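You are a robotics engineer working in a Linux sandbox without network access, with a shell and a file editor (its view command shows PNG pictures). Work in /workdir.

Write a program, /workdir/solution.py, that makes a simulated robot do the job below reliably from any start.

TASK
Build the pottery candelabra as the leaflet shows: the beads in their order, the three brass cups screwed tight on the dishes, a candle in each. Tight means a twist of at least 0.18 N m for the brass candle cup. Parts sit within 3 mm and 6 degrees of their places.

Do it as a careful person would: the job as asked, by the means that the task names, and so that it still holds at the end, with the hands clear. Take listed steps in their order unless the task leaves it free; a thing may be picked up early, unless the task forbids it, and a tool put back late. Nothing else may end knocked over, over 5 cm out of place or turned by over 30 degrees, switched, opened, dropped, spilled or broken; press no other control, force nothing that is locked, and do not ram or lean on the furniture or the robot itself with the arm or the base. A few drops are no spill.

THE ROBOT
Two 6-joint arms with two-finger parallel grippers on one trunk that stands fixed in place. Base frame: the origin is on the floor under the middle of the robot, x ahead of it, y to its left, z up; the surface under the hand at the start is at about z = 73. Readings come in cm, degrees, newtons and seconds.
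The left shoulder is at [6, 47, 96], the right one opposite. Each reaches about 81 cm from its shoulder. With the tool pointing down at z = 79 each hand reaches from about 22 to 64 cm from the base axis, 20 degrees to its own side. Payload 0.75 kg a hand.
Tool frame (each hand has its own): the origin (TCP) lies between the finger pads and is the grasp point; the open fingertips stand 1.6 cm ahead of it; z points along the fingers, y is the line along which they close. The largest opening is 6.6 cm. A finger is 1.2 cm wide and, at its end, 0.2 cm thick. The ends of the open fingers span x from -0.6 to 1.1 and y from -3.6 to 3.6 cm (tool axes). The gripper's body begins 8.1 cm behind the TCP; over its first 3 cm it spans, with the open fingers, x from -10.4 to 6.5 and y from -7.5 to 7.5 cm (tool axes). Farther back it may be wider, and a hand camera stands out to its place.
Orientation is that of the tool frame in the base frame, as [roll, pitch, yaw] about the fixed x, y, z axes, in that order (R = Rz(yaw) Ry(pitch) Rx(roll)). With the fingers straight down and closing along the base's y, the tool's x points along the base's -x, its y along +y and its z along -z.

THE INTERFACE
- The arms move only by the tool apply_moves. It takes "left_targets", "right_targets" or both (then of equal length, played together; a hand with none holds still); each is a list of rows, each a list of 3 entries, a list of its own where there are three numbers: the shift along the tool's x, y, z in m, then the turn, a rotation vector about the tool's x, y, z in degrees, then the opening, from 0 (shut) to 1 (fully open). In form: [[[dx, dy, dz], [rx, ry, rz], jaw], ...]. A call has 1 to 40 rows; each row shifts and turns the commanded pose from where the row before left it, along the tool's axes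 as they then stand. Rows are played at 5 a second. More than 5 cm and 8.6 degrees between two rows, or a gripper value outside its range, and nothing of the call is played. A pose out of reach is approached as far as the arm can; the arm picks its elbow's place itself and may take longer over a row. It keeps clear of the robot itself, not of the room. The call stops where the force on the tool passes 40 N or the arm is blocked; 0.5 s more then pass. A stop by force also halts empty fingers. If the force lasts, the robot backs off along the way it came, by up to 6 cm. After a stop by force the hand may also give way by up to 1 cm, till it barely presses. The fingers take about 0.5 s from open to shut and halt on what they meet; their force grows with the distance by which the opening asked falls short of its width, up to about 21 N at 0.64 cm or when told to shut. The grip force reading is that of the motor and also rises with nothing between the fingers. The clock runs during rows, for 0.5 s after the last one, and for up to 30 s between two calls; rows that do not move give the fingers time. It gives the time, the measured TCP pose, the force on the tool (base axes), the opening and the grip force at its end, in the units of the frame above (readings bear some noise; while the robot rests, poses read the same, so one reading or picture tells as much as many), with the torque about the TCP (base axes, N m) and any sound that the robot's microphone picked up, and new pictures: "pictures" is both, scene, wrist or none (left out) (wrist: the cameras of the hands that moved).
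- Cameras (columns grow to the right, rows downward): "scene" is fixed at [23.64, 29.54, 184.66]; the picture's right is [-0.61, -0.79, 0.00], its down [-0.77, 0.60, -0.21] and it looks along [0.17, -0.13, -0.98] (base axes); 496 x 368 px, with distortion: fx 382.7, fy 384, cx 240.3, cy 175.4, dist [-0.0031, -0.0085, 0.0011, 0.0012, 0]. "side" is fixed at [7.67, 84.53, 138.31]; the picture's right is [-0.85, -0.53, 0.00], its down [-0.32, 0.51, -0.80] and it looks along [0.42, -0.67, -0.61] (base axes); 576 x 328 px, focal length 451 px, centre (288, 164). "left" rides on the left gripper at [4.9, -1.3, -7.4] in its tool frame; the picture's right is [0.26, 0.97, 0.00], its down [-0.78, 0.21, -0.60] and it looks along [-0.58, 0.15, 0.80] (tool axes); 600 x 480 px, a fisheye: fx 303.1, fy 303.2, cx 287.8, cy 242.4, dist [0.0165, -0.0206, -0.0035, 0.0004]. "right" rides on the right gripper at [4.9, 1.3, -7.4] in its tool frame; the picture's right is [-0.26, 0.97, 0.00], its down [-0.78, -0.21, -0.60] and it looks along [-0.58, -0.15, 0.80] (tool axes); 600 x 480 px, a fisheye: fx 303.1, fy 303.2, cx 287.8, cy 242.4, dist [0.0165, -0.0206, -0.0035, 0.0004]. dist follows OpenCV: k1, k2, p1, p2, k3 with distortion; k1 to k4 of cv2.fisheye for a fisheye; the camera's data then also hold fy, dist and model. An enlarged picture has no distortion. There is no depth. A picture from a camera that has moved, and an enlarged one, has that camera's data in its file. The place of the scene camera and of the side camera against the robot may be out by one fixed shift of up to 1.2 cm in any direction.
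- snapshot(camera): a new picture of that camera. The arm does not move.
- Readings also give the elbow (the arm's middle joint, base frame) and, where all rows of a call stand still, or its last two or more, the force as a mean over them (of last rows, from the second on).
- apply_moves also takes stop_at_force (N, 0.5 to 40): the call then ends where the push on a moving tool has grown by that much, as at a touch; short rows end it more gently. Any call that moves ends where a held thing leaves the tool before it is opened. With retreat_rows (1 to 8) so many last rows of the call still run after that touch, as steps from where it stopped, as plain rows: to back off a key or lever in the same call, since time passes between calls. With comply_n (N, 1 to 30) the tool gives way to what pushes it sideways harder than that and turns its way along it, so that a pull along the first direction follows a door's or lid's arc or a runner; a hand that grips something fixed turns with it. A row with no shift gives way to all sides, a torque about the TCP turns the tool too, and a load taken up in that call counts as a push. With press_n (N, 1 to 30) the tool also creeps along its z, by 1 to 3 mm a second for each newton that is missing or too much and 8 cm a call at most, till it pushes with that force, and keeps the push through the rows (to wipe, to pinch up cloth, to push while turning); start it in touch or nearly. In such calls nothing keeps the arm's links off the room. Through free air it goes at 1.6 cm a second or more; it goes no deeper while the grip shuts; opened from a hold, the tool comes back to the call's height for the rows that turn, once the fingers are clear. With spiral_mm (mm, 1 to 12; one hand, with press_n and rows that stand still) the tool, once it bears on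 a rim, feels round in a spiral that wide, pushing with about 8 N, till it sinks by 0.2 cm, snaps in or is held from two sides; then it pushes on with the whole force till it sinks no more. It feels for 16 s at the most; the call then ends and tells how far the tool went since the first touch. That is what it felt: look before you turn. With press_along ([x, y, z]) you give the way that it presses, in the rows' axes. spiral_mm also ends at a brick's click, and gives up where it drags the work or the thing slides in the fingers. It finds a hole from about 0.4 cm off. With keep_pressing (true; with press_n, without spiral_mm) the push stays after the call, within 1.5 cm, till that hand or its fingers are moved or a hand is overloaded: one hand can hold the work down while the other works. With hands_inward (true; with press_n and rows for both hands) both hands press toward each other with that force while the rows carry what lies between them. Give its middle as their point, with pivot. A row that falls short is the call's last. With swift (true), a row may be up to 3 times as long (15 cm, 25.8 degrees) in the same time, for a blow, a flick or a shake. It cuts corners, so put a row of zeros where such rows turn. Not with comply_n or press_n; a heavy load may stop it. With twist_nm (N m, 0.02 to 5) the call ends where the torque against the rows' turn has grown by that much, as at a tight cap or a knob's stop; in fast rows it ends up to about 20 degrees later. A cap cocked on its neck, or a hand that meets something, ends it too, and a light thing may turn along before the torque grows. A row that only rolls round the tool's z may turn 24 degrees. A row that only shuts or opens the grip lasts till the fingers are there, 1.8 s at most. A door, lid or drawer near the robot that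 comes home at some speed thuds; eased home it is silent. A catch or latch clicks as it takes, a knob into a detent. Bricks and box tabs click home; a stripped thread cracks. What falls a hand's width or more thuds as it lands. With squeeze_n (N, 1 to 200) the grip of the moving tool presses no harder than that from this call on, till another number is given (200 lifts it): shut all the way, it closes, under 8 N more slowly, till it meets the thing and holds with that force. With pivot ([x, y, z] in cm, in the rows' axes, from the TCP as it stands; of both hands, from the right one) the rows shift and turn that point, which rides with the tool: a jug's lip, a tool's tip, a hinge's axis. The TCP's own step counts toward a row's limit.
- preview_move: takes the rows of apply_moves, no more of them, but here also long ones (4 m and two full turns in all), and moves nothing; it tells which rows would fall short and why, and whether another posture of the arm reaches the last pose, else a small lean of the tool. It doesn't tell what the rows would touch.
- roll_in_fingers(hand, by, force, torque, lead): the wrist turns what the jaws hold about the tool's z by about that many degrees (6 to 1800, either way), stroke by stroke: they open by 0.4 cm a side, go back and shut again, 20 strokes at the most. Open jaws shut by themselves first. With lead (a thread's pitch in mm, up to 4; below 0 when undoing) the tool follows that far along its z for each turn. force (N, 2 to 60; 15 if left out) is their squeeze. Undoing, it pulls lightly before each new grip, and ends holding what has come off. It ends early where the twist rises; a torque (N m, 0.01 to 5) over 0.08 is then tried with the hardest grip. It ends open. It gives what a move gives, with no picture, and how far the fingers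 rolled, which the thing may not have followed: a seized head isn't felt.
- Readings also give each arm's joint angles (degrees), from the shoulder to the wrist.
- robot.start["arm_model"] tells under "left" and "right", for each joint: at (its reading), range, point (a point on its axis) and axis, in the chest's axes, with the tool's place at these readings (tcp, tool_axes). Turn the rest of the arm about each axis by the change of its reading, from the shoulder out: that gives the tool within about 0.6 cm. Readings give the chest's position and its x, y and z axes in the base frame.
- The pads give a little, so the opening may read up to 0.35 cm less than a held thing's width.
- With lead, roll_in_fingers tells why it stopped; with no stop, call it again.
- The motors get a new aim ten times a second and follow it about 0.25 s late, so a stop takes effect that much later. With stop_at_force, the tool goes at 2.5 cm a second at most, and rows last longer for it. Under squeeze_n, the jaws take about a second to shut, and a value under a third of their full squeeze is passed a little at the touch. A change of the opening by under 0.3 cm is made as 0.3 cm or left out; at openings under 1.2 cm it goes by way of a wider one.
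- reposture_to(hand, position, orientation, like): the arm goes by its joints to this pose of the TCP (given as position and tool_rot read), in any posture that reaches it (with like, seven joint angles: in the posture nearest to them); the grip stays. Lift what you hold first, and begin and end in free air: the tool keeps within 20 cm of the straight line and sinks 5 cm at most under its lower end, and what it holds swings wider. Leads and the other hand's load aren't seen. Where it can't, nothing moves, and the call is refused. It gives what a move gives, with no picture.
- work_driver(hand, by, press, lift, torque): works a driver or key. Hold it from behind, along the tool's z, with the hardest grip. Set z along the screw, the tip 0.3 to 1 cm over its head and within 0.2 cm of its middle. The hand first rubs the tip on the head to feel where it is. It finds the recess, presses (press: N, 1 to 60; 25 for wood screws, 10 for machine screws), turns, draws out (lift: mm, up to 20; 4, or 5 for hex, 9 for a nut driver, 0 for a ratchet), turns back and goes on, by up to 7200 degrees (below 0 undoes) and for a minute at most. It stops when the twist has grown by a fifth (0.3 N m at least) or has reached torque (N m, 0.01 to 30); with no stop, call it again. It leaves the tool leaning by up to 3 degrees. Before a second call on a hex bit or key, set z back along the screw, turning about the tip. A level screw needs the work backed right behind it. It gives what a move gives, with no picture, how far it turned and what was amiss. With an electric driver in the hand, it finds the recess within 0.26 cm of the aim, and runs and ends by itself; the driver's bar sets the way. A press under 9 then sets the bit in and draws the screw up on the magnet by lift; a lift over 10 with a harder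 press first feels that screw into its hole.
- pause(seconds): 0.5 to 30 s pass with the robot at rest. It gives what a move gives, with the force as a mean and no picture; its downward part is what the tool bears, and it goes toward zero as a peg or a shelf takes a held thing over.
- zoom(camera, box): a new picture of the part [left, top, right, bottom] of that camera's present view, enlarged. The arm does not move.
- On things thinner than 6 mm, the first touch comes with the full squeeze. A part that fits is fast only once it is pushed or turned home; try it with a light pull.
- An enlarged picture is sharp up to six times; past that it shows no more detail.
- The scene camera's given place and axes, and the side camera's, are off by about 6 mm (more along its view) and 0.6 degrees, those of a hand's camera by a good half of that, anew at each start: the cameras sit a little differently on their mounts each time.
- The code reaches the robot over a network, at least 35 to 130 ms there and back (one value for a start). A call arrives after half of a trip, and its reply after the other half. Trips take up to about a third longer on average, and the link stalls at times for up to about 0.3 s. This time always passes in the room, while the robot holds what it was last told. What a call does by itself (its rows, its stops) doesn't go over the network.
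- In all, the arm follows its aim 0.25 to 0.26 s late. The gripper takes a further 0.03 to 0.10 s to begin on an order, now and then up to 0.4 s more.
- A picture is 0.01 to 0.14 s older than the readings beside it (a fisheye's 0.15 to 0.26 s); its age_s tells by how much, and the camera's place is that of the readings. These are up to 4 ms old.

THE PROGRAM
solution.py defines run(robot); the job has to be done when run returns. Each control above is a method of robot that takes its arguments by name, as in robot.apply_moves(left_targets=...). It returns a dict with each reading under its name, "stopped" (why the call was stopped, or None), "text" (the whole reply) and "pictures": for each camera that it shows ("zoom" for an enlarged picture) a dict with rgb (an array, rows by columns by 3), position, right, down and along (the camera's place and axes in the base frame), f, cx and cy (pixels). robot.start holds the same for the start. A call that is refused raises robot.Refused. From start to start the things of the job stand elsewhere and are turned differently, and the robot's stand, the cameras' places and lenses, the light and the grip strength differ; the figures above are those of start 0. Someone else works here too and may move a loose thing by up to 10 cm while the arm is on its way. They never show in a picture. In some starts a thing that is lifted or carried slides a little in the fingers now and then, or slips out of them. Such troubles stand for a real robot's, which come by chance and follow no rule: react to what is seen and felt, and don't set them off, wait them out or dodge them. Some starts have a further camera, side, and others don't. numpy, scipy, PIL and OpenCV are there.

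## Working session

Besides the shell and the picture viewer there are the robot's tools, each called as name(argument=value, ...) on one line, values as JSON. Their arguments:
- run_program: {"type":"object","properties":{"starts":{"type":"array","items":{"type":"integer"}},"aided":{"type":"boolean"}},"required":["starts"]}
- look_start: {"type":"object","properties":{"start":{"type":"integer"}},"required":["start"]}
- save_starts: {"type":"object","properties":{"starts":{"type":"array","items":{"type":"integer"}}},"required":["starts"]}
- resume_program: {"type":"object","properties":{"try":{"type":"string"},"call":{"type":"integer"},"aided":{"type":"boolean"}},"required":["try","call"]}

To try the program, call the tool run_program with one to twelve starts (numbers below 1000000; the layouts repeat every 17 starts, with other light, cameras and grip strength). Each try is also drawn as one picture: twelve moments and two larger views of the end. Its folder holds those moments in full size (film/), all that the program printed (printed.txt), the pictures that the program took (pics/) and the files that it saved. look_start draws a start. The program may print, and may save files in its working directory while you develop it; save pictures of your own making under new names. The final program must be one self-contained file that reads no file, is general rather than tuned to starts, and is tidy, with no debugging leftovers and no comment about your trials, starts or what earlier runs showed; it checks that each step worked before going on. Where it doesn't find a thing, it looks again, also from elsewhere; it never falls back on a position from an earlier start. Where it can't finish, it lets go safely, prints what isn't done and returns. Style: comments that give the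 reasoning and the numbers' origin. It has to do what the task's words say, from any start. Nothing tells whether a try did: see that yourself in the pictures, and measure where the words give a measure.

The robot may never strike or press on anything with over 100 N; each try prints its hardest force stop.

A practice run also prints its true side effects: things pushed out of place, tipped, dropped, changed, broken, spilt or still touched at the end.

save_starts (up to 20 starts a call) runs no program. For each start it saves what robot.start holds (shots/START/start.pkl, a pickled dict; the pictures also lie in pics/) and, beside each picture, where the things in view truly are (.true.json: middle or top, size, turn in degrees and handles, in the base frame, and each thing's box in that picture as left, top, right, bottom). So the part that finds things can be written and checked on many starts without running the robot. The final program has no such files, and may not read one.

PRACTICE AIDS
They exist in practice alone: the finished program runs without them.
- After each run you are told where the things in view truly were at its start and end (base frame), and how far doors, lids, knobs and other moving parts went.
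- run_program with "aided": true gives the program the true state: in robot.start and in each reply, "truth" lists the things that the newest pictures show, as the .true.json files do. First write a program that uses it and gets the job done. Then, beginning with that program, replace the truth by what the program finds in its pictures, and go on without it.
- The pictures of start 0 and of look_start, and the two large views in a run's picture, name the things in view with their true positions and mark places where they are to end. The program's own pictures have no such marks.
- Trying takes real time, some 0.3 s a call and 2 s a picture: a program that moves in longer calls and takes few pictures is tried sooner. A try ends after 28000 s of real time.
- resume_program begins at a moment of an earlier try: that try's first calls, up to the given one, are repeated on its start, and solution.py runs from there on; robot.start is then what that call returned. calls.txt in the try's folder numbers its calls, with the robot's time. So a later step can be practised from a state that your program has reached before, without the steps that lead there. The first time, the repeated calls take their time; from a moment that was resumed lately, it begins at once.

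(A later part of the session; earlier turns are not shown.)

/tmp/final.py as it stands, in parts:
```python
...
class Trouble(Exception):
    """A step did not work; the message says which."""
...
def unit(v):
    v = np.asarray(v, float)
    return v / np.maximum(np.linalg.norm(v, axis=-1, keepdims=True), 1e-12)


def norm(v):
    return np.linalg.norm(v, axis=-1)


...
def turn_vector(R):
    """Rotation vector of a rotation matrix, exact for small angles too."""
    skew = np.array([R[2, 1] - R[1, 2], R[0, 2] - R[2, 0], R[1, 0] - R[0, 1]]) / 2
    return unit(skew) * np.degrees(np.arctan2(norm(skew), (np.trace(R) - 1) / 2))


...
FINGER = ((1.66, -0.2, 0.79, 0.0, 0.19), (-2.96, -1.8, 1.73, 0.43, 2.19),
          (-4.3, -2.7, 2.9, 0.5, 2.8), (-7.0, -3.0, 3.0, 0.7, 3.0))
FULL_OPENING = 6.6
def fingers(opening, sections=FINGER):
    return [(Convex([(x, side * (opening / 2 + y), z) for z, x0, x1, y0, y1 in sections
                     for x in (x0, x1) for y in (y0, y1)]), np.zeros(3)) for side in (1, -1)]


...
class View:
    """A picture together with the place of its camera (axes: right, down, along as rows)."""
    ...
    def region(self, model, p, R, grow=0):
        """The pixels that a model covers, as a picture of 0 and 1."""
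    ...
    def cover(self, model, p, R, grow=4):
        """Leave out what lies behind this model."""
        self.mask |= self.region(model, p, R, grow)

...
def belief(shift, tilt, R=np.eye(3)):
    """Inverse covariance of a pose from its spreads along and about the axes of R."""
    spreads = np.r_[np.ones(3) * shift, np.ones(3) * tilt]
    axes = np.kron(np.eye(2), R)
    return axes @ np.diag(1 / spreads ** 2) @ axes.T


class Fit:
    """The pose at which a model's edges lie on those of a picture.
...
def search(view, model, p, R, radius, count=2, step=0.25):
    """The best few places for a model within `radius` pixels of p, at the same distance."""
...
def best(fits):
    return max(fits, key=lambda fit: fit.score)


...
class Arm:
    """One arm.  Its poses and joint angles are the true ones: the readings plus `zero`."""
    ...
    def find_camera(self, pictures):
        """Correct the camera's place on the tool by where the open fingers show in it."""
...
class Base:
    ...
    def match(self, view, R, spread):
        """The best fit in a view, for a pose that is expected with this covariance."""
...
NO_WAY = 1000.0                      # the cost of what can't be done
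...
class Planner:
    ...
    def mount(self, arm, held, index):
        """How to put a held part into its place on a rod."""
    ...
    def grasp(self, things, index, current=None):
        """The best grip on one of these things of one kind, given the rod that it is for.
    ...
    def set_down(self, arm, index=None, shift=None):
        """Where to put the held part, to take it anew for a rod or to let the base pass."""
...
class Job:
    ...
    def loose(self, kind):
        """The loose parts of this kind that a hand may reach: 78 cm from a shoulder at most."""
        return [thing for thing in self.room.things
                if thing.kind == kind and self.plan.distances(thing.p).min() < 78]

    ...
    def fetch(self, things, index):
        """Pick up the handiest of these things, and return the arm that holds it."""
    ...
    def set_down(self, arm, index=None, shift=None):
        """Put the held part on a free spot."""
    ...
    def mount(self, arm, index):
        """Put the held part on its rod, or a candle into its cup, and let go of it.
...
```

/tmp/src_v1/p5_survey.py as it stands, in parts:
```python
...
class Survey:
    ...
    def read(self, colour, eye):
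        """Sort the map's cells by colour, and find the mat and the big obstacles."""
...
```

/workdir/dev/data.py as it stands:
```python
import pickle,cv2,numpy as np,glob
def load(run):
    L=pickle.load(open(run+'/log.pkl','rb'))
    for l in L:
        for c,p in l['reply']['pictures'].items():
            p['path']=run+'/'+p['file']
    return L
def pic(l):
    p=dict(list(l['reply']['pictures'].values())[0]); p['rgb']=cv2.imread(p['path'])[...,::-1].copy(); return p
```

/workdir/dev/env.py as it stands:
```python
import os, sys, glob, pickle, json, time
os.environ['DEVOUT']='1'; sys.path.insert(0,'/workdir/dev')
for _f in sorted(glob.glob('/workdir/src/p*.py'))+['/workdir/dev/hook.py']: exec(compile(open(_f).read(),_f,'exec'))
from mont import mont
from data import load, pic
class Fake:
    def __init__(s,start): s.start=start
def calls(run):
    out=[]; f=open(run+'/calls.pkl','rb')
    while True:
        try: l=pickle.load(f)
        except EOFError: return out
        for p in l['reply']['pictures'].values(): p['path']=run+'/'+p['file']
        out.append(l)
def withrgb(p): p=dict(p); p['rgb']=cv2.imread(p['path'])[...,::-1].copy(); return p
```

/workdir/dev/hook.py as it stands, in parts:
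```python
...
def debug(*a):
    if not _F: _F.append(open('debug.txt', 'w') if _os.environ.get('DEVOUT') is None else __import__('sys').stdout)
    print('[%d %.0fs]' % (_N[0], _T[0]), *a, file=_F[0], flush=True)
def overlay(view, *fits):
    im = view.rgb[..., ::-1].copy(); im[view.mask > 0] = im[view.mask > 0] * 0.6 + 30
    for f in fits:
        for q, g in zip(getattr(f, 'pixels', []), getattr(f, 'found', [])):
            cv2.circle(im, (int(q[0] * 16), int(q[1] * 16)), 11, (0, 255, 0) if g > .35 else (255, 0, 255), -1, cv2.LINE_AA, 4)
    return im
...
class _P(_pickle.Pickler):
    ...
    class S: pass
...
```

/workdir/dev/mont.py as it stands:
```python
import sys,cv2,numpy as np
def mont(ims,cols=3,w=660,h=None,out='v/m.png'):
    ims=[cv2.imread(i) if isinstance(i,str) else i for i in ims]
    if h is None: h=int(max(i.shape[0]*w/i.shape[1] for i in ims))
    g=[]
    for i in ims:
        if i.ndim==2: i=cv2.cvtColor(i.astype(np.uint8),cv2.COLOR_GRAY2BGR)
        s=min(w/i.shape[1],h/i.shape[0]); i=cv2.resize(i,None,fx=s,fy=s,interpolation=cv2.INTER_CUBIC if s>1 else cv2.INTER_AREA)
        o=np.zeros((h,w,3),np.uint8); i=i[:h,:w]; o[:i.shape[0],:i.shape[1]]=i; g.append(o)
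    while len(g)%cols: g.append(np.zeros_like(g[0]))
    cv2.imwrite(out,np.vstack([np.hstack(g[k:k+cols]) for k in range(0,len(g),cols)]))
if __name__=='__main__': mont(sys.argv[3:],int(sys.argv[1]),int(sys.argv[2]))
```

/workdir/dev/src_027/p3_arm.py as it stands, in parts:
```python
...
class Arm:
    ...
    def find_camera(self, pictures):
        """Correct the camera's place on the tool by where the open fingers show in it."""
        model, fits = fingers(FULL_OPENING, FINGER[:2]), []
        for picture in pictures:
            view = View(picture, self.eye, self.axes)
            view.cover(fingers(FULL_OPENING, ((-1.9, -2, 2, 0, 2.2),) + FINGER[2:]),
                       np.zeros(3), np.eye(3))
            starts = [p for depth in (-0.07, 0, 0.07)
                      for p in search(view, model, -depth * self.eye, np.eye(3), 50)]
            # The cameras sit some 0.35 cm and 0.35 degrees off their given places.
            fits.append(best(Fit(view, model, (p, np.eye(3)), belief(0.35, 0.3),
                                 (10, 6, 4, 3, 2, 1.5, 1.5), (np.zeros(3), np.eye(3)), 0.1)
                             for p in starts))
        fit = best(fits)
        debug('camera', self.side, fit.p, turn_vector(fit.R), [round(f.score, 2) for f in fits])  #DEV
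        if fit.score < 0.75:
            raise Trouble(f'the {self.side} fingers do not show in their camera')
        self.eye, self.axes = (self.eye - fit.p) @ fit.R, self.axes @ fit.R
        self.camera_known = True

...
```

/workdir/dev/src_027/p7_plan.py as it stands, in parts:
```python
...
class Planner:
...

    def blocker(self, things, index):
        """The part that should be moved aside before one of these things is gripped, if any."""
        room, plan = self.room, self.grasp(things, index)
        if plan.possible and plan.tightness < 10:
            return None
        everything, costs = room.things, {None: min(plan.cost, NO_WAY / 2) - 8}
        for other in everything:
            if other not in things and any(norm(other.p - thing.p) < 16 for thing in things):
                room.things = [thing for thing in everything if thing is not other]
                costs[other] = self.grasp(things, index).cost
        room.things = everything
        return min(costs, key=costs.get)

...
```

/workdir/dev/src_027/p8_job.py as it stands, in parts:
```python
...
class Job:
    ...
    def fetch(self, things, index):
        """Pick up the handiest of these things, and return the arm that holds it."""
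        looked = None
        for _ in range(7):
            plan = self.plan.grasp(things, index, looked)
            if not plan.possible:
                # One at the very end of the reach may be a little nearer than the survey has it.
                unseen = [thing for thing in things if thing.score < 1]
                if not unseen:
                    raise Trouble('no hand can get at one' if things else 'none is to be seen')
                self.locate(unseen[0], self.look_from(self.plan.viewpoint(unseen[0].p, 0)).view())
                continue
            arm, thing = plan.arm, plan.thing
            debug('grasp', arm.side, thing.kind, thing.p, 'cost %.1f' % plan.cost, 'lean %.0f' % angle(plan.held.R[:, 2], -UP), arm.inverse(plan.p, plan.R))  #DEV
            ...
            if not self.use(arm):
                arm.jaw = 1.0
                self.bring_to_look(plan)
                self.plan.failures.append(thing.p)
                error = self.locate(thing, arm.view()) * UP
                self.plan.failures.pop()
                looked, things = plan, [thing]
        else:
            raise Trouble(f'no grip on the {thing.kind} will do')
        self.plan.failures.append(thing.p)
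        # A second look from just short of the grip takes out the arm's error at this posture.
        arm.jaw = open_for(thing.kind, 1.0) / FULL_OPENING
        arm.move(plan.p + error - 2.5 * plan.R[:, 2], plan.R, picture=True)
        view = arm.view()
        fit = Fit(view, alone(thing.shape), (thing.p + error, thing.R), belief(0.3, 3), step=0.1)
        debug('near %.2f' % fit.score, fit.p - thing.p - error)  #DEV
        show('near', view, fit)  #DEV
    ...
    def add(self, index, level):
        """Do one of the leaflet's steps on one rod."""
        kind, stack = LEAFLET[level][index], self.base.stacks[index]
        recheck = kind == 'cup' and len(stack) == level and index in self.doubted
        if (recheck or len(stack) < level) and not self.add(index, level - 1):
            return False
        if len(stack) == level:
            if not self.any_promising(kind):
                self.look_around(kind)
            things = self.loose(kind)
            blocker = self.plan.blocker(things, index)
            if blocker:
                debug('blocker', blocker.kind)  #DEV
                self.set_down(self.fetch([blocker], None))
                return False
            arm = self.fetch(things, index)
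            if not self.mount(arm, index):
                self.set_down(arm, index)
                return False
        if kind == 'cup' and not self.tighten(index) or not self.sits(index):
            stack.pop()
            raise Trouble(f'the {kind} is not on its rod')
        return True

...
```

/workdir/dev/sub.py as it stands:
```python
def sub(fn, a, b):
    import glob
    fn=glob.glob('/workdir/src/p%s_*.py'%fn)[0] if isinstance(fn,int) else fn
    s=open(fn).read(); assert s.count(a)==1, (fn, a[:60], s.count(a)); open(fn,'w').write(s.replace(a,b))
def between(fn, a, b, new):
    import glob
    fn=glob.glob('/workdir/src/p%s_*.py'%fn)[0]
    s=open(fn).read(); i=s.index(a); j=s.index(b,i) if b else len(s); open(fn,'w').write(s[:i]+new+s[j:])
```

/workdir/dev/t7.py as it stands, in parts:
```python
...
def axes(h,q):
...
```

```bash
cd /workdir && cat > dev/t43.py <<'EOF'
exec(open('dev/env.py').read())
run='runs/027_start265'; C=calls(run)
st=dict(C[0]['reply']); st['pictures']={k:withrgb(v) for k,v in st['pictures'].items()}
arm=Arm(Fake(st),'left'); model=fingers(FULL_OPENING, FINGER[:2]); ims=[]
for pic_ in (withrgb(C[59]['reply']['pictures']['left']), st['pictures']['left']):
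    view=View(pic_,arm.eye,arm.axes); view.cover(fingers(FULL_OPENING, ((-1.9, -2, 2, 0, 2.2),) + FINGER[2:]), np.zeros(3), np.eye(3))
    starts=[p for depth in (-0.07,0,0.07) for p in search(view,model,-depth*arm.eye,np.eye(3),50)]
    fits=[Fit(view, model, (p, np.eye(3)), belief(0.35, 0.3),(10, 6, 4, 3, 2, 1.5, 1.5), (np.zeros(3), np.eye(3)), 0.1) for p in starts]
    for p,f in zip(starts,fits): print(p,f.p,turn_vector(f.R),'%.2f %.1f'%(f.score,f.length))
    ims.append(cv2.resize(overlay(view,best(fits))[100:400],None,fx=2,fy=2))
cv2.imwrite('v/m.png',np.vstack(ims)); print(C[59]['reply']['left_finger_gap'])
EOF
python dev/t43.py; grep -h "] camera" runs/02[2-7]*/debug.txt | grep -v "0.6[0-9])" | sed 's/.*\(left\|right\) \[//; s/\].*//' | python -c "
import sys,numpy as np
a=np.array([l.split() for l in sys.stdin],float); print(len(a),a.mean(0),a.std(0),a.min(0),a.max(0)); print(np.sort(np.linalg.norm(a,axis=1))[-8:])"
```

```text
[ 0.79 -0.04 -0.25] [ 0.83 -0.02 -0.25] [-0.19 -0.03  0.44] 0.68 17.0
[ 0.8  -0.38 -0.19] [ 0.83 -0.02 -0.25] [-0.19 -0.03  0.44] 0.68 17.0
[0.53 0.23 0.28] [0.62 0.18 0.2 ] [ 0.01 -0.03 -0.05] 0.50 17.5
[ 0.71 -0.49  0.49] [ 0.74 -0.27  0.04] [ 0.06 -0.02 -0.09] 0.57 17.8
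[0.31 0.44 0.85] [0.6  0.21 0.26] [ 0.01 -0.04 -0.04] 0.50 17.7
[ 0.62 -0.55  1.16] [ 0.74 -0.28  0.04] [ 0.06 -0.02 -0.1 ] 0.57 17.7
[ 0.82 -0.1  -0.22] [ 0.85 -0.04 -0.29] [-0.17 -0.01  0.4 ] 0.65 16.7
[ 0.74 -0.42 -0.22] [ 0.72 -0.19  0.12] [-0.01 -0.    0.05] 0.52 18.0
[0.58 0.21 0.31] [ 0.84 -0.04 -0.28] [-0.17 -0.01  0.41] 0.65 16.8
[ 0.54 -0.51  0.4 ] [ 0.78 -0.47 -0.16] [ 0.21 -0.07 -0.45] 0.61 16.5
[0.85 0.88 1.03] [0.89 0.97 0.5 ] [ 0.02 -0.02 -0.05] 0.41 20.9
[0.45 0.34 0.95] [ 0.85 -0.04 -0.28] [-0.17 -0.01  0.41] 0.65 16.8
6.59
91 [ 0.06252747 -0.02208791 -0.01197802] [0.28200847 0.2202921  0.35745197] [-0.58 -0.58 -0.76] [0.61 0.62 0.93]
[0.75119904 0.76164296 0.78185676 0.8110487  0.81670068 0.83492515
 0.93225533 1.01064336]
```

View /workdir/v/m.png

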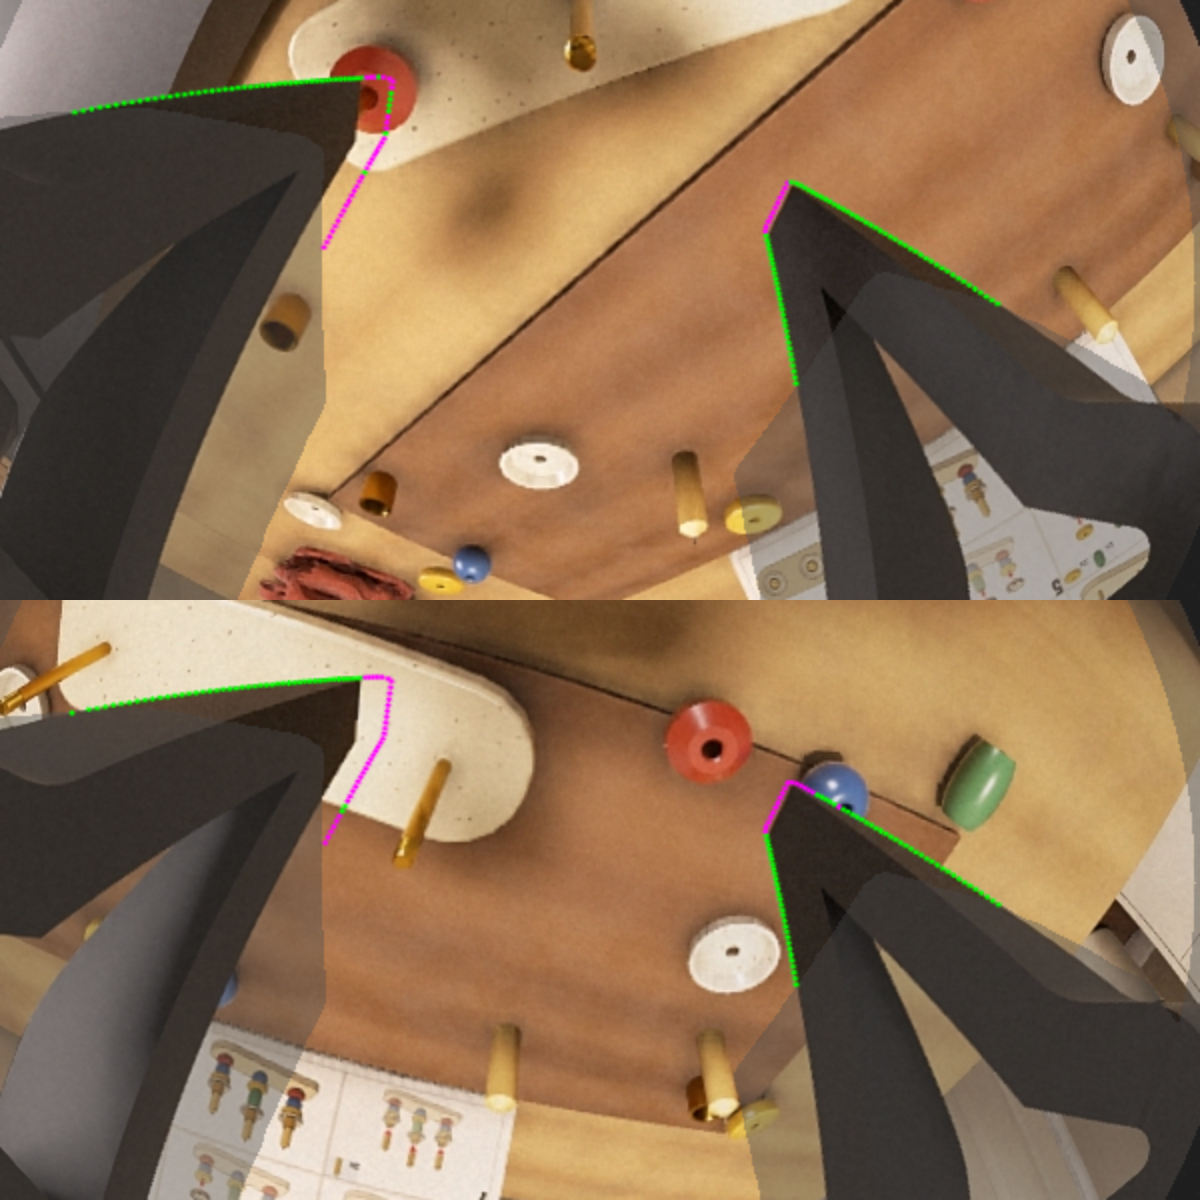

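```bash
cd /workdir && cat > /tmp/ed.py <<'EOF'
exec(open('/workdir/dev/sub.py').read())
between(3, "        model, fits = fingers(FULL_OPENING, FINGER[:2]), []\n", "        debug('camera'", """        tips, given = fingers(FULL_OPENING, FINGER[:2]), (np.zeros(3), np.eye(3))
        roots = fingers(FULL_OPENING, ((-1.9, -2, 2, 0, 2.2),) + FINGER[2:])

        def refine(picture, start):
            view = View(picture, self.eye, self.axes)
            view.cover(roots, *start)
            # The cameras sit some 0.35 cm and 0.35 degrees off, so five times that is searched.
            places = [p for depth in np.linspace(-0.2, 0.2, 7)
                      for p in search(view, tips, start[0] - depth * self.eye, start[1], 80)]
            return best(Fit(view, tips, (p, start[1]), belief(0.35, 0.3),
                            (10, 6, 4, 3, 2, 1.5, 1.5), given, 0.1) for p in places)
        # The first round only tells where the fingers' roots are, which have to be masked.
        fit = best(refine(picture, given) for picture in pictures)
        fits = [refine(picture, (fit.p, fit.R)) for picture in pictures]
        fit = best(fits)
""")
EOF
python /tmp/ed.py && cat > dev/t44.py <<'EOF'
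exec(open('dev/env.py').read())
rng=np.random.default_rng(int(sys.argv[1])); D=debug; debug=lambda *a:D(*a[2:]) if V else None
for s in sys.argv[2:]:
    run='runs/'+s; C=calls(run)
    st=dict(C[0]['reply']); st['pictures']={k:withrgb(v) for k,v in st['pictures'].items()}
    for n,l in [(int(l[1:].split()[0]),l) for l in open(run+'/debug.txt') if '] camera' in l][:2]:
        side=l.split()[3]; pics=[withrgb(C[n]['reply']['pictures'][side]), st['pictures'][side]]
        V=True; print(s,side,l.split(side)[1][:45],end=' -> '); arm=Arm(Fake(st),side); t=time.time(); arm.find_camera(pics); dt=time.time()-t; eye,axes=arm.eye,arm.axes; V=False; out=[]
        for k in range(4):
            a=Arm(Fake(st),side); d=unit(rng.normal(size=3))*rng.uniform(1.2,1.8); a.eye=eye+d
            try:
                a.find_camera(pics); tip=np.array([0.3,0,1.5])
                out.append('%.1f:%.2f/%.2f'%(norm(d),norm(a.eye-eye),norm(a.axes@(tip-a.eye)-axes@(tip-eye))))
            except Trouble: out.append('FAIL %s'%d)
        print('     %.1fs'%dt,out)
EOF
(python dev/t44.py 1 027_start265 027_start258 025_start211 025_start222 > /tmp/a.txt &  python dev/t44.py 2 027_start261 027_start264 027_start269 024_start206 > /tmp/b.txt; wait); cat /tmp/a.txt /tmp/b.txt | sed 's/np.float64//g'
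```

```text
027_start265 right  [-0.19  0.07 -0.07] [ 0.09  0.   -0.18] [np. -> [0 0s] [-0.19  0.07 -0.07] [ 0.1  -0.01 -0.21] [(0.98), (0.94)]
     2.0s ['1.8:0.01/0.01', '1.4:0.02/0.02', '1.5:0.01/0.00', '1.5:0.01/0.01']
027_start265 left  [ 0.83 -0.02 -0.25] [-0.19 -0.03  0.44] [np. -> [0 0s] [0.68 0.12 0.03] [ 0.   -0.01 -0.04] [(0.5), (0.45)]
027_start261 left  [ 0.01  0.38 -0.34] [ 0.08 -0.02 -0.14] [np. -> [0 0s] [ 0.02  0.38 -0.35] [ 0.11 -0.03 -0.15] [(0.96), (0.97)]
     2.0s ['FAIL [ 0.34 -0.95 -0.75]', '1.2:0.00/0.00', '1.3:0.03/0.02', '1.6:0.02/0.02']
027_start261 right  [-0.02  0.13 -0.01] [-0.02  0.02  0.05] [np. -> [0 0s] [-0.02  0.13 -0.01] [-0.03  0.02  0.05] [(0.96), (0.98)]
     2.0s ['1.3:0.01/0.00', '1.7:0.01/0.00', 'FAIL [-0.67  0.52  1.37]', '1.7:0.01/0.01']
027_start264 left  [ 0.48 -0.2  -0.19] [ 0.01  0.04 -0.04] [np. -> [0 0s] [ 0.48 -0.2  -0.19] [-0.01  0.01 -0.03] [(0.99), (0.98)]
     1.3s ['1.4:0.01/0.00', 'FAIL [-0.17  0.89 -1.15]', '1.5:0.01/0.00', '1.3:0.01/0.00']
027_start264 right  [-0.15 -0.17  0.05] [ 0.07 -0.   -0.08] [np. -> [0 0s] [-0.15 -0.17  0.05] [ 0.07  0.   -0.08] [(0.99), (0.98)]
     1.2s ['1.5:0.01/0.01', '1.8:0.01/0.00', '1.3:0.01/0.01', '1.2:0.01/0.01']
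027_start269 left  [ 0.53 -0.11 -0.39] [ 0.07  0.02 -0.13] [np. -> [0 0s] [ 0.53 -0.11 -0.38] [ 0.07 -0.   -0.11] [(0.98), (0.98)]
     1.3s ['FAIL [ 0.49 -0.81 -1.16]', '1.7:0.02/0.02', '1.8:0.01/0.01', '1.2:0.01/0.01']
027_start269 right  [-0.15 -0.27  0.65] [ 0.07 -0.04 -0.15] [np. -> [0 0s] [-0.16 -0.27  0.66] [ 0.05 -0.02 -0.13] [(0.95), (0.93)]
     1.3s ['FAIL [-0.29 -0.72  0.93]', '1.3:0.04/0.04', 'FAIL [ 0.88  0.87 -0.64]', 'FAIL [-0.93  0.21 -1.17]']
024_start206 right  [-0.21 -0.09  0.1 ] [ 0.12  0.01 -0.23] [np. -> [0 0s] [-0.2  -0.09  0.1 ] [ 0.13  0.01 -0.26] [(0.95), (0.96)]
     1.4s ['FAIL [ 0.08 -0.77 -1.24]', '1.7:0.01/0.00', '1.5:0.02/0.01', 'FAIL [-0.31  1.26 -0.7 ]']
024_start206 left  [ 0.51 -0.13 -0.29] [ 0.1   0.05 -0.22] [np. -> [0 0s] [ 0.51 -0.13 -0.29] [ 0.08  0.02 -0.17] [(0.97), (0.97)]
     1.8s ['FAIL [-0.72  0.27 -1.49]', '1.3:0.02/0.02', '1.5:0.00/0.00', 'FAIL [ 0.96  1.05 -0.88]']Traceback (most recent call last):
  File "/workdir/dev/t44.py", line 8, in <module>
    V=True; print(s,side,l.split(side)[1][:45],end=' -> '); arm=Arm(Fake(st),side); t=time.time(); arm.find_camera(pics); dt=time.time()-t; eye,axes=arm.eye,arm.axes; V=False; out=[]
                                                                                                   ~~~~~~~~~~~~~~~^^^^^^
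  File "/workdir/src/p3_arm.py", line 143, in find_camera
    raise Trouble(f'the {self.side} fingers do not show in their camera')
Trouble: the left fingers do not show in their camera
```

```bash
cd /workdir && cat > /tmp/ed.py <<'EOF'
exec(open('/workdir/dev/sub.py').read())
between(3, "        roots = fingers(FULL_OPENING, ((-1.9", "        debug('camera'", """        roots, fits = fingers(FULL_OPENING, ((-1.9, -2, 2, 0, 2.2),) + FINGER[2:]), []
        for picture in pictures:
            # The cameras sit some 0.35 cm and 0.35 degrees off, so five times that is searched.
            view = View(picture, self.eye, self.axes)
            places = [p for depth in np.linspace(-0.2, 0.2, 11)
                      for p in search(view, tips, -depth * self.eye, np.eye(3), 90)]
            lit = view.mask
            for p in places:
                view.mask = lit | view.region(roots, p, np.eye(3), 4)    # their shape is rough
                fits.append(Fit(view, tips, (p, np.eye(3)), belief(0.35, 0.3),
                                (6, 4, 3, 2, 1.5, 1.5), given, 0.1))
        fit = best(fits)
""")
sub(3, "[round(f.score, 2) for f in fits])", "np.sort([f.score for f in fits])[::-1][[0, 1, 3, 8]])")
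EOF
python /tmp/ed.py; (python dev/t44.py 1 027_start265 027_start258 025_start211 025_start222 > /tmp/a.txt &  python dev/t44.py 2 027_start261 027_start264 027_start269 024_start206 > /tmp/b.txt; wait); cat /tmp/a.txt /tmp/b.txt | sed 's/np.float64//g'
```

```text
027_start265 right  [-0.19  0.07 -0.07] [ 0.09  0.   -0.18] [np. -> [0 0s] [-0.18  0.07 -0.07] [ 0.12 -0.02 -0.22] [0.98 0.98 0.97 0.97]
     1.3s ['1.8:0.01/0.00', '1.4:0.02/0.02', '1.5:0.01/0.01', '1.5:0.01/0.01']
027_start265 left  [ 0.83 -0.02 -0.25] [-0.19 -0.03  0.44] [np. -> [0 0s] [ 1.04 -0.3  -0.96] [-0.03 -0.   -0.01] [0.98 0.98 0.97 0.81]
     0.9s ['1.4:0.00/0.00', '1.8:2.09/2.09', '1.4:0.01/0.01', '1.6:0.03/0.03']
027_start258 left  [-0.11 -0.1   0.28] [ 0.02  0.01 -0.01] [np. -> [0 0s] [-0.11 -0.1   0.28] [ 0.02  0.01 -0.02] [0.99 0.99 0.99 0.99]
     1.1s ['1.2:0.00/0.00', '1.6:0.01/0.00', '1.7:0.01/0.00', '1.3:0.01/0.00']
027_start258 right  [ 0.13 -0.03  0.5 ] [ 0.11  0.04 -0.19] [np. -> [0 0s] [ 0.13 -0.03  0.5 ] [ 0.09  0.01 -0.17] [0.98 0.98 0.98 0.97]
     0.8s ['1.3:0.01/0.01', '1.7:0.01/0.01', 'FAIL [ 0.81 -0.02 -1.1 ]', 'FAIL [ 0.09  0.45 -1.64]']
025_start211 right  [-0.35 -0.26  0.29] [ 0.07  0.02 -0.1 ] [np. -> [0 0s] [-0.33 -0.26  0.28] [ 0.04  0.   -0.1 ] [0.96 0.95 0.94 0.93]
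     1.2s ['1.7:0.02/0.01', 'FAIL [-1.38  0.21  1.03]', '1.6:0.02/0.01', '1.6:0.01/0.01']
025_start211 left  [ 0.44 -0.02 -0.33] [-0.06  0.07  0.09] [np. -> [0 0s] [ 0.45 -0.02 -0.33] [-0.06  0.03  0.1 ] [0.98 0.98 0.98 0.98]
     0.8s ['FAIL [ 0.73  0.18 -1.53]', '1.4:0.01/0.01', '1.4:0.02/0.02', '1.3:0.03/0.02']
025_start222 left  [ 0.3  -0.05 -0.32] [ 0.13 -0.03 -0.27] [np. -> [0 0s] [ 0.3  -0.05 -0.33] [ 0.14 -0.13 -0.33] [0.97 0.97 0.96 0.96]
     1.3s ['1.6:0.02/0.02', '1.7:0.01/0.00', '1.8:0.02/0.02', '1.4:0.01/0.00']
025_start222 right  [ 0.52 -0.13 -0.51] [ 0.05 -0.   -0.07] [np. -> [0 0s] [ 0.52 -0.13 -0.51] [ 0.05  0.01 -0.05] [0.99 0.98 0.98 0.98]
     1.3s ['1.4:0.01/0.01', '1.6:0.01/0.01', '1.5:0.02/0.01', '1.4:0.01/0.01']
027_start261 left  [ 0.01  0.38 -0.34] [ 0.08 -0.02 -0.14] [np. -> [0 0s] [ 0.02  0.38 -0.35] [ 0.15 -0.03 -0.17] [0.97 0.97 0.97 0.97]
     1.0s ['1.3:0.01/0.00', '1.2:0.00/0.00', '1.3:0.02/0.02', '1.6:0.03/0.02']
027_start261 right  [-0.02  0.13 -0.01] [-0.02  0.02  0.05] [np. -> [0 0s] [-0.02  0.13 -0.01] [-0.02  0.01  0.03] [0.99 0.99 0.99 0.99]
     0.8s ['1.3:0.01/0.00', '1.7:0.01/0.01', 'FAIL [-0.67  0.52  1.37]', '1.7:0.02/0.02']
027_start264 left  [ 0.48 -0.2  -0.19] [ 0.01  0.04 -0.04] [np. -> [0 0s] [ 0.48 -0.21 -0.19] [-0.02  0.03 -0.03] [0.99 0.99 0.99 0.99]
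     0.8s ['1.4:0.01/0.01', '1.5:0.01/0.01', '1.5:0.01/0.00', '1.3:0.01/0.01']
027_start264 right  [-0.15 -0.17  0.05] [ 0.07 -0.   -0.08] [np. -> [0 0s] [-0.15 -0.17  0.05] [ 0.09 -0.   -0.08] [0.99 0.99 0.99 0.99]
     0.9s ['1.5:0.01/0.01', '1.8:0.01/0.00', '1.3:0.01/0.01', '1.2:0.01/0.01']
027_start269 left  [ 0.53 -0.11 -0.39] [ 0.07  0.02 -0.13] [np. -> [0 0s] [ 0.53 -0.11 -0.39] [ 0.09  0.   -0.12] [0.99 0.99 0.99 0.98]
     0.9s ['1.5:0.01/0.01', '1.7:0.02/0.02', '1.8:0.01/0.01', '1.2:0.01/0.01']
027_start269 right  [-0.15 -0.27  0.65] [ 0.07 -0.04 -0.15] [np. -> [0 0s] [-0.15 -0.27  0.66] [ 0.08 -0.07 -0.17] [0.97 0.96 0.95 0.93]
     0.8s ['1.2:0.81/0.80', '1.3:0.03/0.03', '1.4:0.03/0.03', '1.5:0.03/0.03']
024_start206 right  [-0.21 -0.09  0.1 ] [ 0.12  0.01 -0.23] [np. -> [0 0s] [-0.2  -0.09  0.1 ] [ 0.15  0.01 -0.29] [0.97 0.97 0.97 0.96]
     0.8s ['FAIL [ 0.08 -0.77 -1.24]', '1.7:0.01/0.00', '1.5:0.01/0.01', '1.5:0.01/0.01']
024_start206 left  [ 0.51 -0.13 -0.29] [ 0.1   0.05 -0.22] [np. -> [0 0s] [ 0.51 -0.13 -0.29] [ 0.07  0.06 -0.21] [0.98 0.98 0.98 0.97]
     0.9s ['1.7:0.01/0.01', '1.3:0.02/0.02', '1.5:0.01/0.01', '1.7:0.01/0.01']
```

```bash
cd /workdir && sed -i 's/fits.append(Fit(view, tips, (p, np.eye(3)), belief(0.35, 0.3),/fits.append(Fit(view, tips, (p, np.eye(3)), belief(1.5, 0.3),/' src/p3_arm.py; (python dev/t44.py 1 027_start265 027_start258 025_start211 025_start222 > /tmp/a.txt &  python dev/t44.py 2 027_start261 027_start264 027_start269 024_start206 > /tmp/b.txt; wait); cat /tmp/a.txt /tmp/b.txt | sed 's/np.float64//g' | cut -c1-150
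```

```text
027_start265 right  [-0.19  0.07 -0.07] [ 0.09  0.   -0.18] [np. -> [0 0s] [-0.19  0.07 -0.07] [ 0.11 -0.01 -0.21] [0.97 0.97 0.97 0.94]
     1.2s ['1.8:0.00/0.00', '1.4:0.00/0.00', '1.5:0.00/0.00', '1.5:0.01/0.00']
027_start265 left  [ 0.83 -0.02 -0.25] [-0.19 -0.03  0.44] [np. -> [0 0s] [ 1.04 -0.31 -0.97] [-0.02  0.   -0.  ] [0.98 0.98 0.98 0.95]
     1.1s ['1.4:0.00/0.00', '1.8:0.00/0.00', '1.4:0.00/0.00', '1.6:0.00/0.00']
027_start258 left  [-0.11 -0.1   0.28] [ 0.02  0.01 -0.01] [np. -> [0 0s] [-0.11 -0.1   0.28] [ 0.01  0.01 -0.02] [0.99 0.99 0.99 0.99]
     1.0s ['1.2:0.01/0.01', '1.6:0.01/0.01', '1.7:0.00/0.00', '1.3:0.01/0.01']
027_start258 right  [ 0.13 -0.03  0.5 ] [ 0.11  0.04 -0.19] [np. -> [0 0s] [ 0.13 -0.04  0.51] [ 0.1   0.01 -0.17] [0.98 0.98 0.98 0.96]
     1.1s ['1.3:0.00/0.00', '1.7:0.00/0.00', '1.4:0.00/0.00', '1.7:0.00/0.00']
025_start211 right  [-0.35 -0.26  0.29] [ 0.07  0.02 -0.1 ] [np. -> [0 0s] [-0.34 -0.26  0.29] [ 0.05  0.02 -0.11] [0.95 0.94 0.94 0.93]
     1.1s ['1.7:0.00/0.00', '1.7:0.01/0.01', '1.6:0.01/0.01', '1.6:0.01/0.01']
025_start211 left  [ 0.44 -0.02 -0.33] [-0.06  0.07  0.09] [np. -> [0 0s] [ 0.45 -0.02 -0.34] [-0.04  0.01  0.09] [0.98 0.98 0.98 0.96]
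     0.9s ['1.7:0.00/0.00', '1.4:0.00/0.00', '1.4:0.01/0.00', '1.3:0.01/0.00']
025_start222 left  [ 0.3  -0.05 -0.32] [ 0.13 -0.03 -0.27] [np. -> [0 0s] [ 0.3  -0.05 -0.33] [ 0.14 -0.08 -0.29] [0.96 0.96 0.96 0.92]
     0.7s ['1.6:0.00/0.00', '1.7:0.01/0.00', '1.8:0.01/0.00', '1.4:0.00/0.00']
025_start222 right  [ 0.52 -0.13 -0.51] [ 0.05 -0.   -0.07] [np. -> [0 0s] [ 0.52 -0.13 -0.52] [ 0.03  0.01 -0.05] [0.99 0.99 0.98 0.98]
     0.8s ['1.4:0.01/0.00', '1.6:0.00/0.00', '1.5:0.00/0.00', '1.4:0.00/0.00']
027_start261 left  [ 0.01  0.38 -0.34] [ 0.08 -0.02 -0.14] [np. -> [0 0s] [ 0.02  0.38 -0.35] [ 0.12 -0.03 -0.14] [0.97 0.97 0.97 0.96]
     1.0s ['1.3:0.00/0.00', '1.2:0.00/0.00', '1.3:0.00/0.00', '1.6:0.01/0.00']
027_start261 right  [-0.02  0.13 -0.01] [-0.02  0.02  0.05] [np. -> [0 0s] [-0.02  0.13 -0.01] [-0.02  0.01  0.04] [0.99 0.98 0.97 0.96]
     1.1s ['1.3:0.00/0.00', '1.7:0.00/0.00', '1.6:0.00/0.00', '1.7:0.00/0.00']
027_start264 left  [ 0.48 -0.2  -0.19] [ 0.01  0.04 -0.04] [np. -> [0 0s] [ 0.48 -0.2  -0.19] [-0.01  0.01 -0.03] [0.99 0.99 0.99 0.98]
     1.1s ['1.4:0.00/0.00', '1.5:0.00/0.00', '1.5:0.00/0.00', '1.3:0.00/0.00']
027_start264 right  [-0.15 -0.17  0.05] [ 0.07 -0.   -0.08] [np. -> [0 0s] [-0.15 -0.17  0.05] [ 0.08 -0.   -0.09] [0.99 0.99 0.99 0.98]
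     1.2s ['1.5:0.00/0.00', '1.8:0.00/0.00', '1.3:0.00/0.00', '1.2:0.00/0.00']
027_start269 left  [ 0.53 -0.11 -0.39] [ 0.07  0.02 -0.13] [np. -> [0 0s] [ 0.54 -0.11 -0.39] [ 0.04 -0.01 -0.06] [0.99 0.99 0.99 0.98]
     0.8s ['1.5:0.00/0.00', '1.7:0.01/0.01', '1.8:0.00/0.00', '1.2:0.00/0.00']
027_start269 right  [-0.15 -0.27  0.65] [ 0.07 -0.04 -0.15] [np. -> [0 0s] [-0.16 -0.27  0.67] [ 0.07 -0.05 -0.15] [0.97 0.96 0.96 0.93]
     0.8s ['1.2:0.01/0.00', '1.3:0.01/0.01', '1.4:0.00/0.00', '1.5:0.02/0.02']
024_start206 right  [-0.21 -0.09  0.1 ] [ 0.12  0.01 -0.23] [np. -> [0 0s] [-0.21 -0.09  0.11] [ 0.13  0.01 -0.28] [0.97 0.96 0.96 0.79]
     1.0s ['1.5:0.00/0.00', '1.7:0.00/0.00', '1.5:0.00/0.00', '1.5:0.00/0.00']
024_start206 left  [ 0.51 -0.13 -0.29] [ 0.1   0.05 -0.22] [np. -> [0 0s] [ 0.51 -0.14 -0.3 ] [ 0.08  0.05 -0.23] [0.98 0.98 0.98 0.97]
     1.3s ['1.7:0.02/0.01', '1.3:0.01/0.01', '1.5:0.06/0.05', '1.7:0.00/0.00']
```

```bash
cd /workdir && cat > /tmp/ed.py <<'EOF'
exec(open('/workdir/dev/sub.py').read())
between(7, "    def blocker(self, things, index):", "        for other in everything:", '''    def blocker(self, things, index):
        """The part that is worth moving aside before one of these things is gripped, if any."""
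        room, everything = self.room, self.room.things
        costs = {None: min(self.grasp(things, index).cost, NO_WAY / 2) - 8}
''')
sub(8, """        for _ in range(7):
            plan = self.plan.grasp(things, index, looked)
""", """        for _ in range(9):
            plan = self.plan.grasp(things, index, looked)
            blocker = index is not None and plan.tightness > 10 and self.plan.blocker(things, index)
            if blocker:
                debug('blocker', blocker.kind)  #DEV
                self.set_down(self.fetch([blocker], None))
                looked = None
                continue
""")
between(8, "            things = self.loose(kind)\n", "            if not self.mount(arm, index):", """            arm = self.fetch(self.loose(kind), index)
""")
sub(8, """            raise Trouble(f'no grip on the {thing.kind} will do')""", """            raise Trouble('no grip on it will do')""")
EOF
python /tmp/ed.py; for s in 261 264; do echo == $s; grep -E "steps|stroke|TROUBLE|gap " runs/027_start$s/debug.txt | grep -v "in hand" | awk -F'[][ ]' '$2>330' | cut -c1-170 | grep -E "steps|TROUBLE"; grep "] gap" runs/027_start$s/debug.txt | tail -12 | awk '{printf "%s/%s ", $4,$5}'; echo; done; for s in 258 260 262 266 267 268 269 270 271; do echo -n "$s: "; grep "] gap" runs/027_start$s/debug.txt | tail -8 | head -3| awk '{printf "%s/%s ", $4,$5}'; echo; done
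```

```text
== 261
[388 722s]   steps [-0.13  0.14  0.25  0.15  0.18  0.15  0.15  0.18  0.21  0.23  0.23  0.2   0.22  0.2   0.26  0.23  0.15] reached 0.197
[411 744s]   steps [-0.11  0.21  0.18  0.22  0.2   0.19  0.24  0.17  0.16  0.17  0.25  0.28  0.2   0.2   0.17  0.17  0.18] reached 0.213
[434 764s]   steps [-0.13  0.15  0.14  0.22  0.27  0.26  0.24  0.24  0.19  0.22  0.23  0.08  0.11  0.2   0.12  0.2   0.17] reached 0.227
[447 790s] TROUBLE stopped in row 6 (right hand): the held thing left the tool
[527 914s]   steps [-0.13  0.19  0.19  0.19  0.13  0.2   0.17  0.22  0.23  0.23  0.23  0.15  0.21  0.21  0.21  0.04  0.16] reached 0.199
[553 938s]   steps [-0.15  0.22  0.15  0.2   0.2   0.16  0.14  0.16  0.16  0.06  0.09  0.01  0.09  0.11  0.06  0.13  0.08] reached 0.160
[580 962s]   steps [-0.14  0.22  0.22  0.17  0.16  0.19  0.15  0.22  0.29  0.22  0.22  0.18  0.18  0.19  0.2   0.13  0.17] reached 0.212
[606 985s]   steps [-0.14  0.13  0.2   0.2   0.24  0.24  0.2   0.19  0.17  0.21  0.27  0.27  0.2   0.21  0.19  0.21  0.16] reached 0.220
[620 1014s] TROUBLE stopped in row 5 (left hand): the held thing left the tool
[705 1161s]   steps [-0.12  0.24  0.18  0.17  0.16  0.16  0.2   0.15  0.15  0.25  0.24  0.24  0.24  0.3   0.27  0.21  0.26] reached 0.239
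[732 1186s]   steps [-0.21  0.14  0.17  0.06  0.04  0.16  0.05  0.12  0.14  0.09  0.08  0.05  0.1   0.27  0.27  0.27  0.27] reached 0.242
1.86/20.0 hand/candle hand/candle hand/candle 1.89/19.8 hand/candle hand/candle hand/candle 1.86/20.3 hand/candle hand/candle hand/candle 
== 264
[382 658s]   steps [-0.15  0.27  0.22  0.22  0.21  0.15  0.19  0.19  0.13  0.16  0.21  0.25  0.32  0.25  0.31] reached 0.262
[448 770s]   steps [-0.18  0.21  0.26  0.23  0.17  0.17  0.15  0.16  0.16  0.2   0.13  0.21  0.2   0.19  0.27  0.29  0.26] reached 0.243
[471 793s]   steps [-0.16  0.18  0.27  0.24  0.14  0.21  0.27  0.12  0.19  0.13  0.04  0.1   0.12 -0.04  0.14  0.03  0.06] reached 0.200
[498 816s]   steps [-0.15  0.22  0.22  0.19  0.16  0.13  0.11  0.13  0.25  0.23  0.24  0.14  0.23  0.21  0.19  0.23  0.17] reached 0.210
[562 922s]   steps [-0.19  0.2   0.19  0.16  0.16  0.17  0.19  0.22  0.23  0.23  0.24  0.22  0.16  0.25  0.25  0.25  0.13] reached 0.219
[587 947s]   steps [-0.17  0.19  0.18  0.18  0.18  0.16  0.18  0.17  0.12  0.16  0.2   0.22  0.25  0.22  0.23  0.22  0.16] reached 0.203
1.86/21.0 hand/candle hand/candle hand/candle 1.9/21.5 hand/candle hand/candle hand/candle 1.86/21.3 hand/candle hand/candle hand/candle 
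258: 1.82/32.0 hand/candle hand/candle 
260: 1.83/30.8 hand/candle hand/candle 
262: hand/candle hand/candle hand/candle 
266: 1.83/33.2 hand/candle hand/candle 
267: 1.86/33.0 hand/candle hand/candle 
268: 1.84/33.2 hand/candle hand/candle 
269: 1.86/29.0 hand/candle hand/candle 
270: 1.82/33.0 hand/candle hand/candle 
271: 1.86/23.1 hand/candle hand/candle 
```

```bash
cd /workdir && cat > dev/t45.py <<'EOF'
import glob,re,numpy as np
rows=[]
for f in sorted(glob.glob('runs/02[2-7]*/debug.txt')):
    F=[];S=[]
    for l in open(f):
        m=re.match(r'\[(\d+) \d+s\] gap ([\d.]+) ([\d.]+)',l)
        if m and 2.3<float(m[2])<2.8: F.append(float(m[3]))
        m=re.search(r'steps \[(.*)\] reached',l)
        if m: S.append(np.array(m[1].split(),float))
    if S and F:
        long=[s[1:] for s in S if len(s)>12]
        rows.append((np.median(F),f[5:8]+'/'+f.split('start')[1][:-10],len(S),' '.join('%d:%.2f'%(len(s),np.mean(s[1:])) for s in S)))
for r in sorted(rows): print('%.1f'%r[0],*r[1:])
EOF
python dev/t45.py; grep -E "offset|sight" runs/027_start261/debug.txt | awk -F'[][ ]' '$2>655 && $2<760' | cut -c1-120; grep -E "stroke" runs/027_start261/debug.txt | cut -c1-150
```

```text
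19.9 027/261 9 17:0.20 17:0.20 17:0.19 17:0.18 17:0.13 17:0.19 17:0.21 17:0.21 17:0.14
20.9 022/0 3 17:0.24 17:0.24 17:0.23
20.9 027/264 6 15:0.22 17:0.20 17:0.14 17:0.19 17:0.20 17:0.19
20.9 022/5 5 13:0.18 17:0.20 12:0.19 17:0.18 17:0.21
22.9 024/213 3 17:0.22 17:0.24 14:0.24
23.0 025/238 3 9:0.24 8:0.25 11:0.24
23.0 027/271 3 10:0.25 13:0.23 9:0.24
23.9 024/218 3 11:0.26 10:0.26 10:0.24
24.3 024/215 3 13:0.23 4:0.30 7:0.28
25.0 024/219 3 10:0.24 13:0.25 17:0.23
25.2 025/208 3 6:0.26 4:0.29 17:0.23
25.9 022/4 3 17:0.22 10:0.25 17:0.21
25.9 025/222 3 17:0.21 13:0.23 11:0.25
26.0 025/211 3 17:0.22 7:0.25 17:0.23
27.9 024/220 3 15:0.23 17:0.22 10:0.24
29.1 022/1 3 6:0.26 4:0.29 6:0.26
29.1 027/269 3 11:0.24 4:0.31 4:0.30
30.0 024/217 3 17:0.24 4:0.29 8:0.24
30.0 025/223 3 8:0.25 6:0.29 4:0.29
30.9 027/260 3 6:0.26 6:0.26 6:0.25
31.0 022/7 3 9:0.27 5:0.28 6:0.25
31.0 025/235 3 5:0.27 5:0.28 6:0.28
31.2 022/6 3 6:0.26 5:0.28 7:0.24
31.8 027/258 3 4:0.30 4:0.30 6:0.26
32.0 025/212 3 7:0.25 9:0.25 5:0.28
32.7 027/268 3 5:0.28 6:0.26 4:0.37
32.8 022/26 3 4:0.34 5:0.27 7:0.27
32.8 027/267 3 7:0.26 4:0.32 5:0.27
32.9 025/209 3 4:0.31 8:0.27 7:0.26
33.0 024/214 3 9:0.24 5:0.27 4:0.33
33.0 024/216 3 5:0.27 6:0.27 7:0.26
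33.0 025/233 3 6:0.27 11:0.25 6:0.26
33.0 027/266 3 5:0.27 13:0.24 5:0.27
33.0 027/270 3 7:0.28 5:0.28 5:0.27
33.1 022/3 2 8:0.26 4:0.36
33.1 024/207 3 7:0.23 5:0.28 5:0.28
33.1 027/262 3 7:0.26 4:0.34 7:0.24
33.2 024/206 3 7:0.25 7:0.25 4:0.35
[656 1080s] sight left score 0.73 len 107 doubt 0.24 [ 0.18  0.22 -0.03  0.56 -0.66  0.02]
[657 1082s] sight left score 0.74 len 99 doubt 0.20 [ 0.03  0.16 -0.04  0.47 -0.22 -0.11]
[669 1103s] sight left score 0.75 len 97 doubt 0.35 [ 0.01  0.14 -0.04  0.53 -0.2  -0.09]
[677 1122s] sight left score 0.73 len 97 doubt 0.21 [ 0.04  0.14 -0.03  0.25 -0.01  0.06]
[684 1138s] sight left score 0.72 len 97 doubt 0.21 [ 0.01  0.08 -0.01  0.16 -0.06 -0.11]
[708 1166s] sight left score 0.74 len 97 doubt 0.20 [-0.04  0.04 -0.01  0.11 -0.02 -0.24]
[734 1190s] sight left score 0.71 len 293 doubt 0.22 [ 0.09 -0.13 -0.1  -0.45  0.1   0.18]
[744 1212s] sight left score 0.63 len 213 doubt 0.22 [-0.28 -0.24  0.09 -0.44  0.47  0.06]
[745 1214s] sight left score 0.62 len 185 doubt 0.20 [-0.15 -0.14  0.07 -0.26  0.4   0.16]
[757 1226s] sight left score 0.68 len 253 doubt 0.36 [-0.18 -0.12  0.05 -0.35  0.33  0.21]
[347 660s] stroke 0.06 turned 280.5 [23.77 20.2  85.24] [-1.2, -0.3, 3.8] 2.73
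[357 680s] stroke 0.11 turned 277.6 [23.74 20.21 85.09] [-4.0, 0.3, 3.3] 2.73
[365 695s] stroke 0.12 turned 279.2 [23.75 20.2  85.09] [1.4, 1.3, 4.2] 2.76
[372 709s] stroke -0.13 turned 255.2 [23.88 20.2  84.96] [0.6, 0.7, 0.1] 2.76
[395 732s] stroke -0.11 turned 8.9 [23.86 20.31 84.79] [0.1, 0.8, 0.3] 2.76
[418 752s] stroke -0.13 turned 9.7 [23.83 20.22 84.83] [0.4, 0.8, -0.1] 2.73
[480 844s] stroke 0.09 turned 279.1 [32.07  1.99 85.61] [0.1, -0.5, 1.0] 2.73
[491 866s] stroke 0.07 turned 279.6 [32.14  1.96 85.51] [0.4, 1.0, 4.4] 2.73
[502 883s] stroke 0.11 turned 278.4 [32.09  2.05 84.84] [1.6, 2.6, 5.0] 2.73
[511 901s] stroke -0.13 turned 244.9 [32.11  2.02 85.46] [0.3, 0.8, 0.1] 2.73
[537 926s] stroke -0.15 turned 15.5 [32.14  1.89 85.02] [0.8, 0.7, 0.5] 2.73
[564 950s] stroke -0.14 turned 42.5 [31.55  1.99 84.83] [0.2, 0.2, -0.7] 2.76
[590 973s] stroke -0.14 turned 4.0 [31.88  1.75 84.95] [-0.4, -1.5, -0.1] 2.76
[666 1097s] stroke 0.03 turned 280.3 [27.88 10.93 88.23] [0.3, -0.3, 2.0] 2.73
[674 1117s] stroke 0.13 turned 278.0 [28.01 10.91 87.73] [-1.7, 1.2, 3.2] 2.73
[681 1133s] stroke 0.08 turned 278.7 [27.95 10.93 87.62] [-0.2, 0.6, 2.6] 2.73
[689 1148s] stroke -0.12 turned 254.3 [27.97 10.92 87.62] [-0.8, 0.9, -0.1] 2.73
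[716 1174s] stroke -0.21 turned 16.8 [27.7  10.51 87.29] [0.6, -4.7, -0.4] 2.7
```

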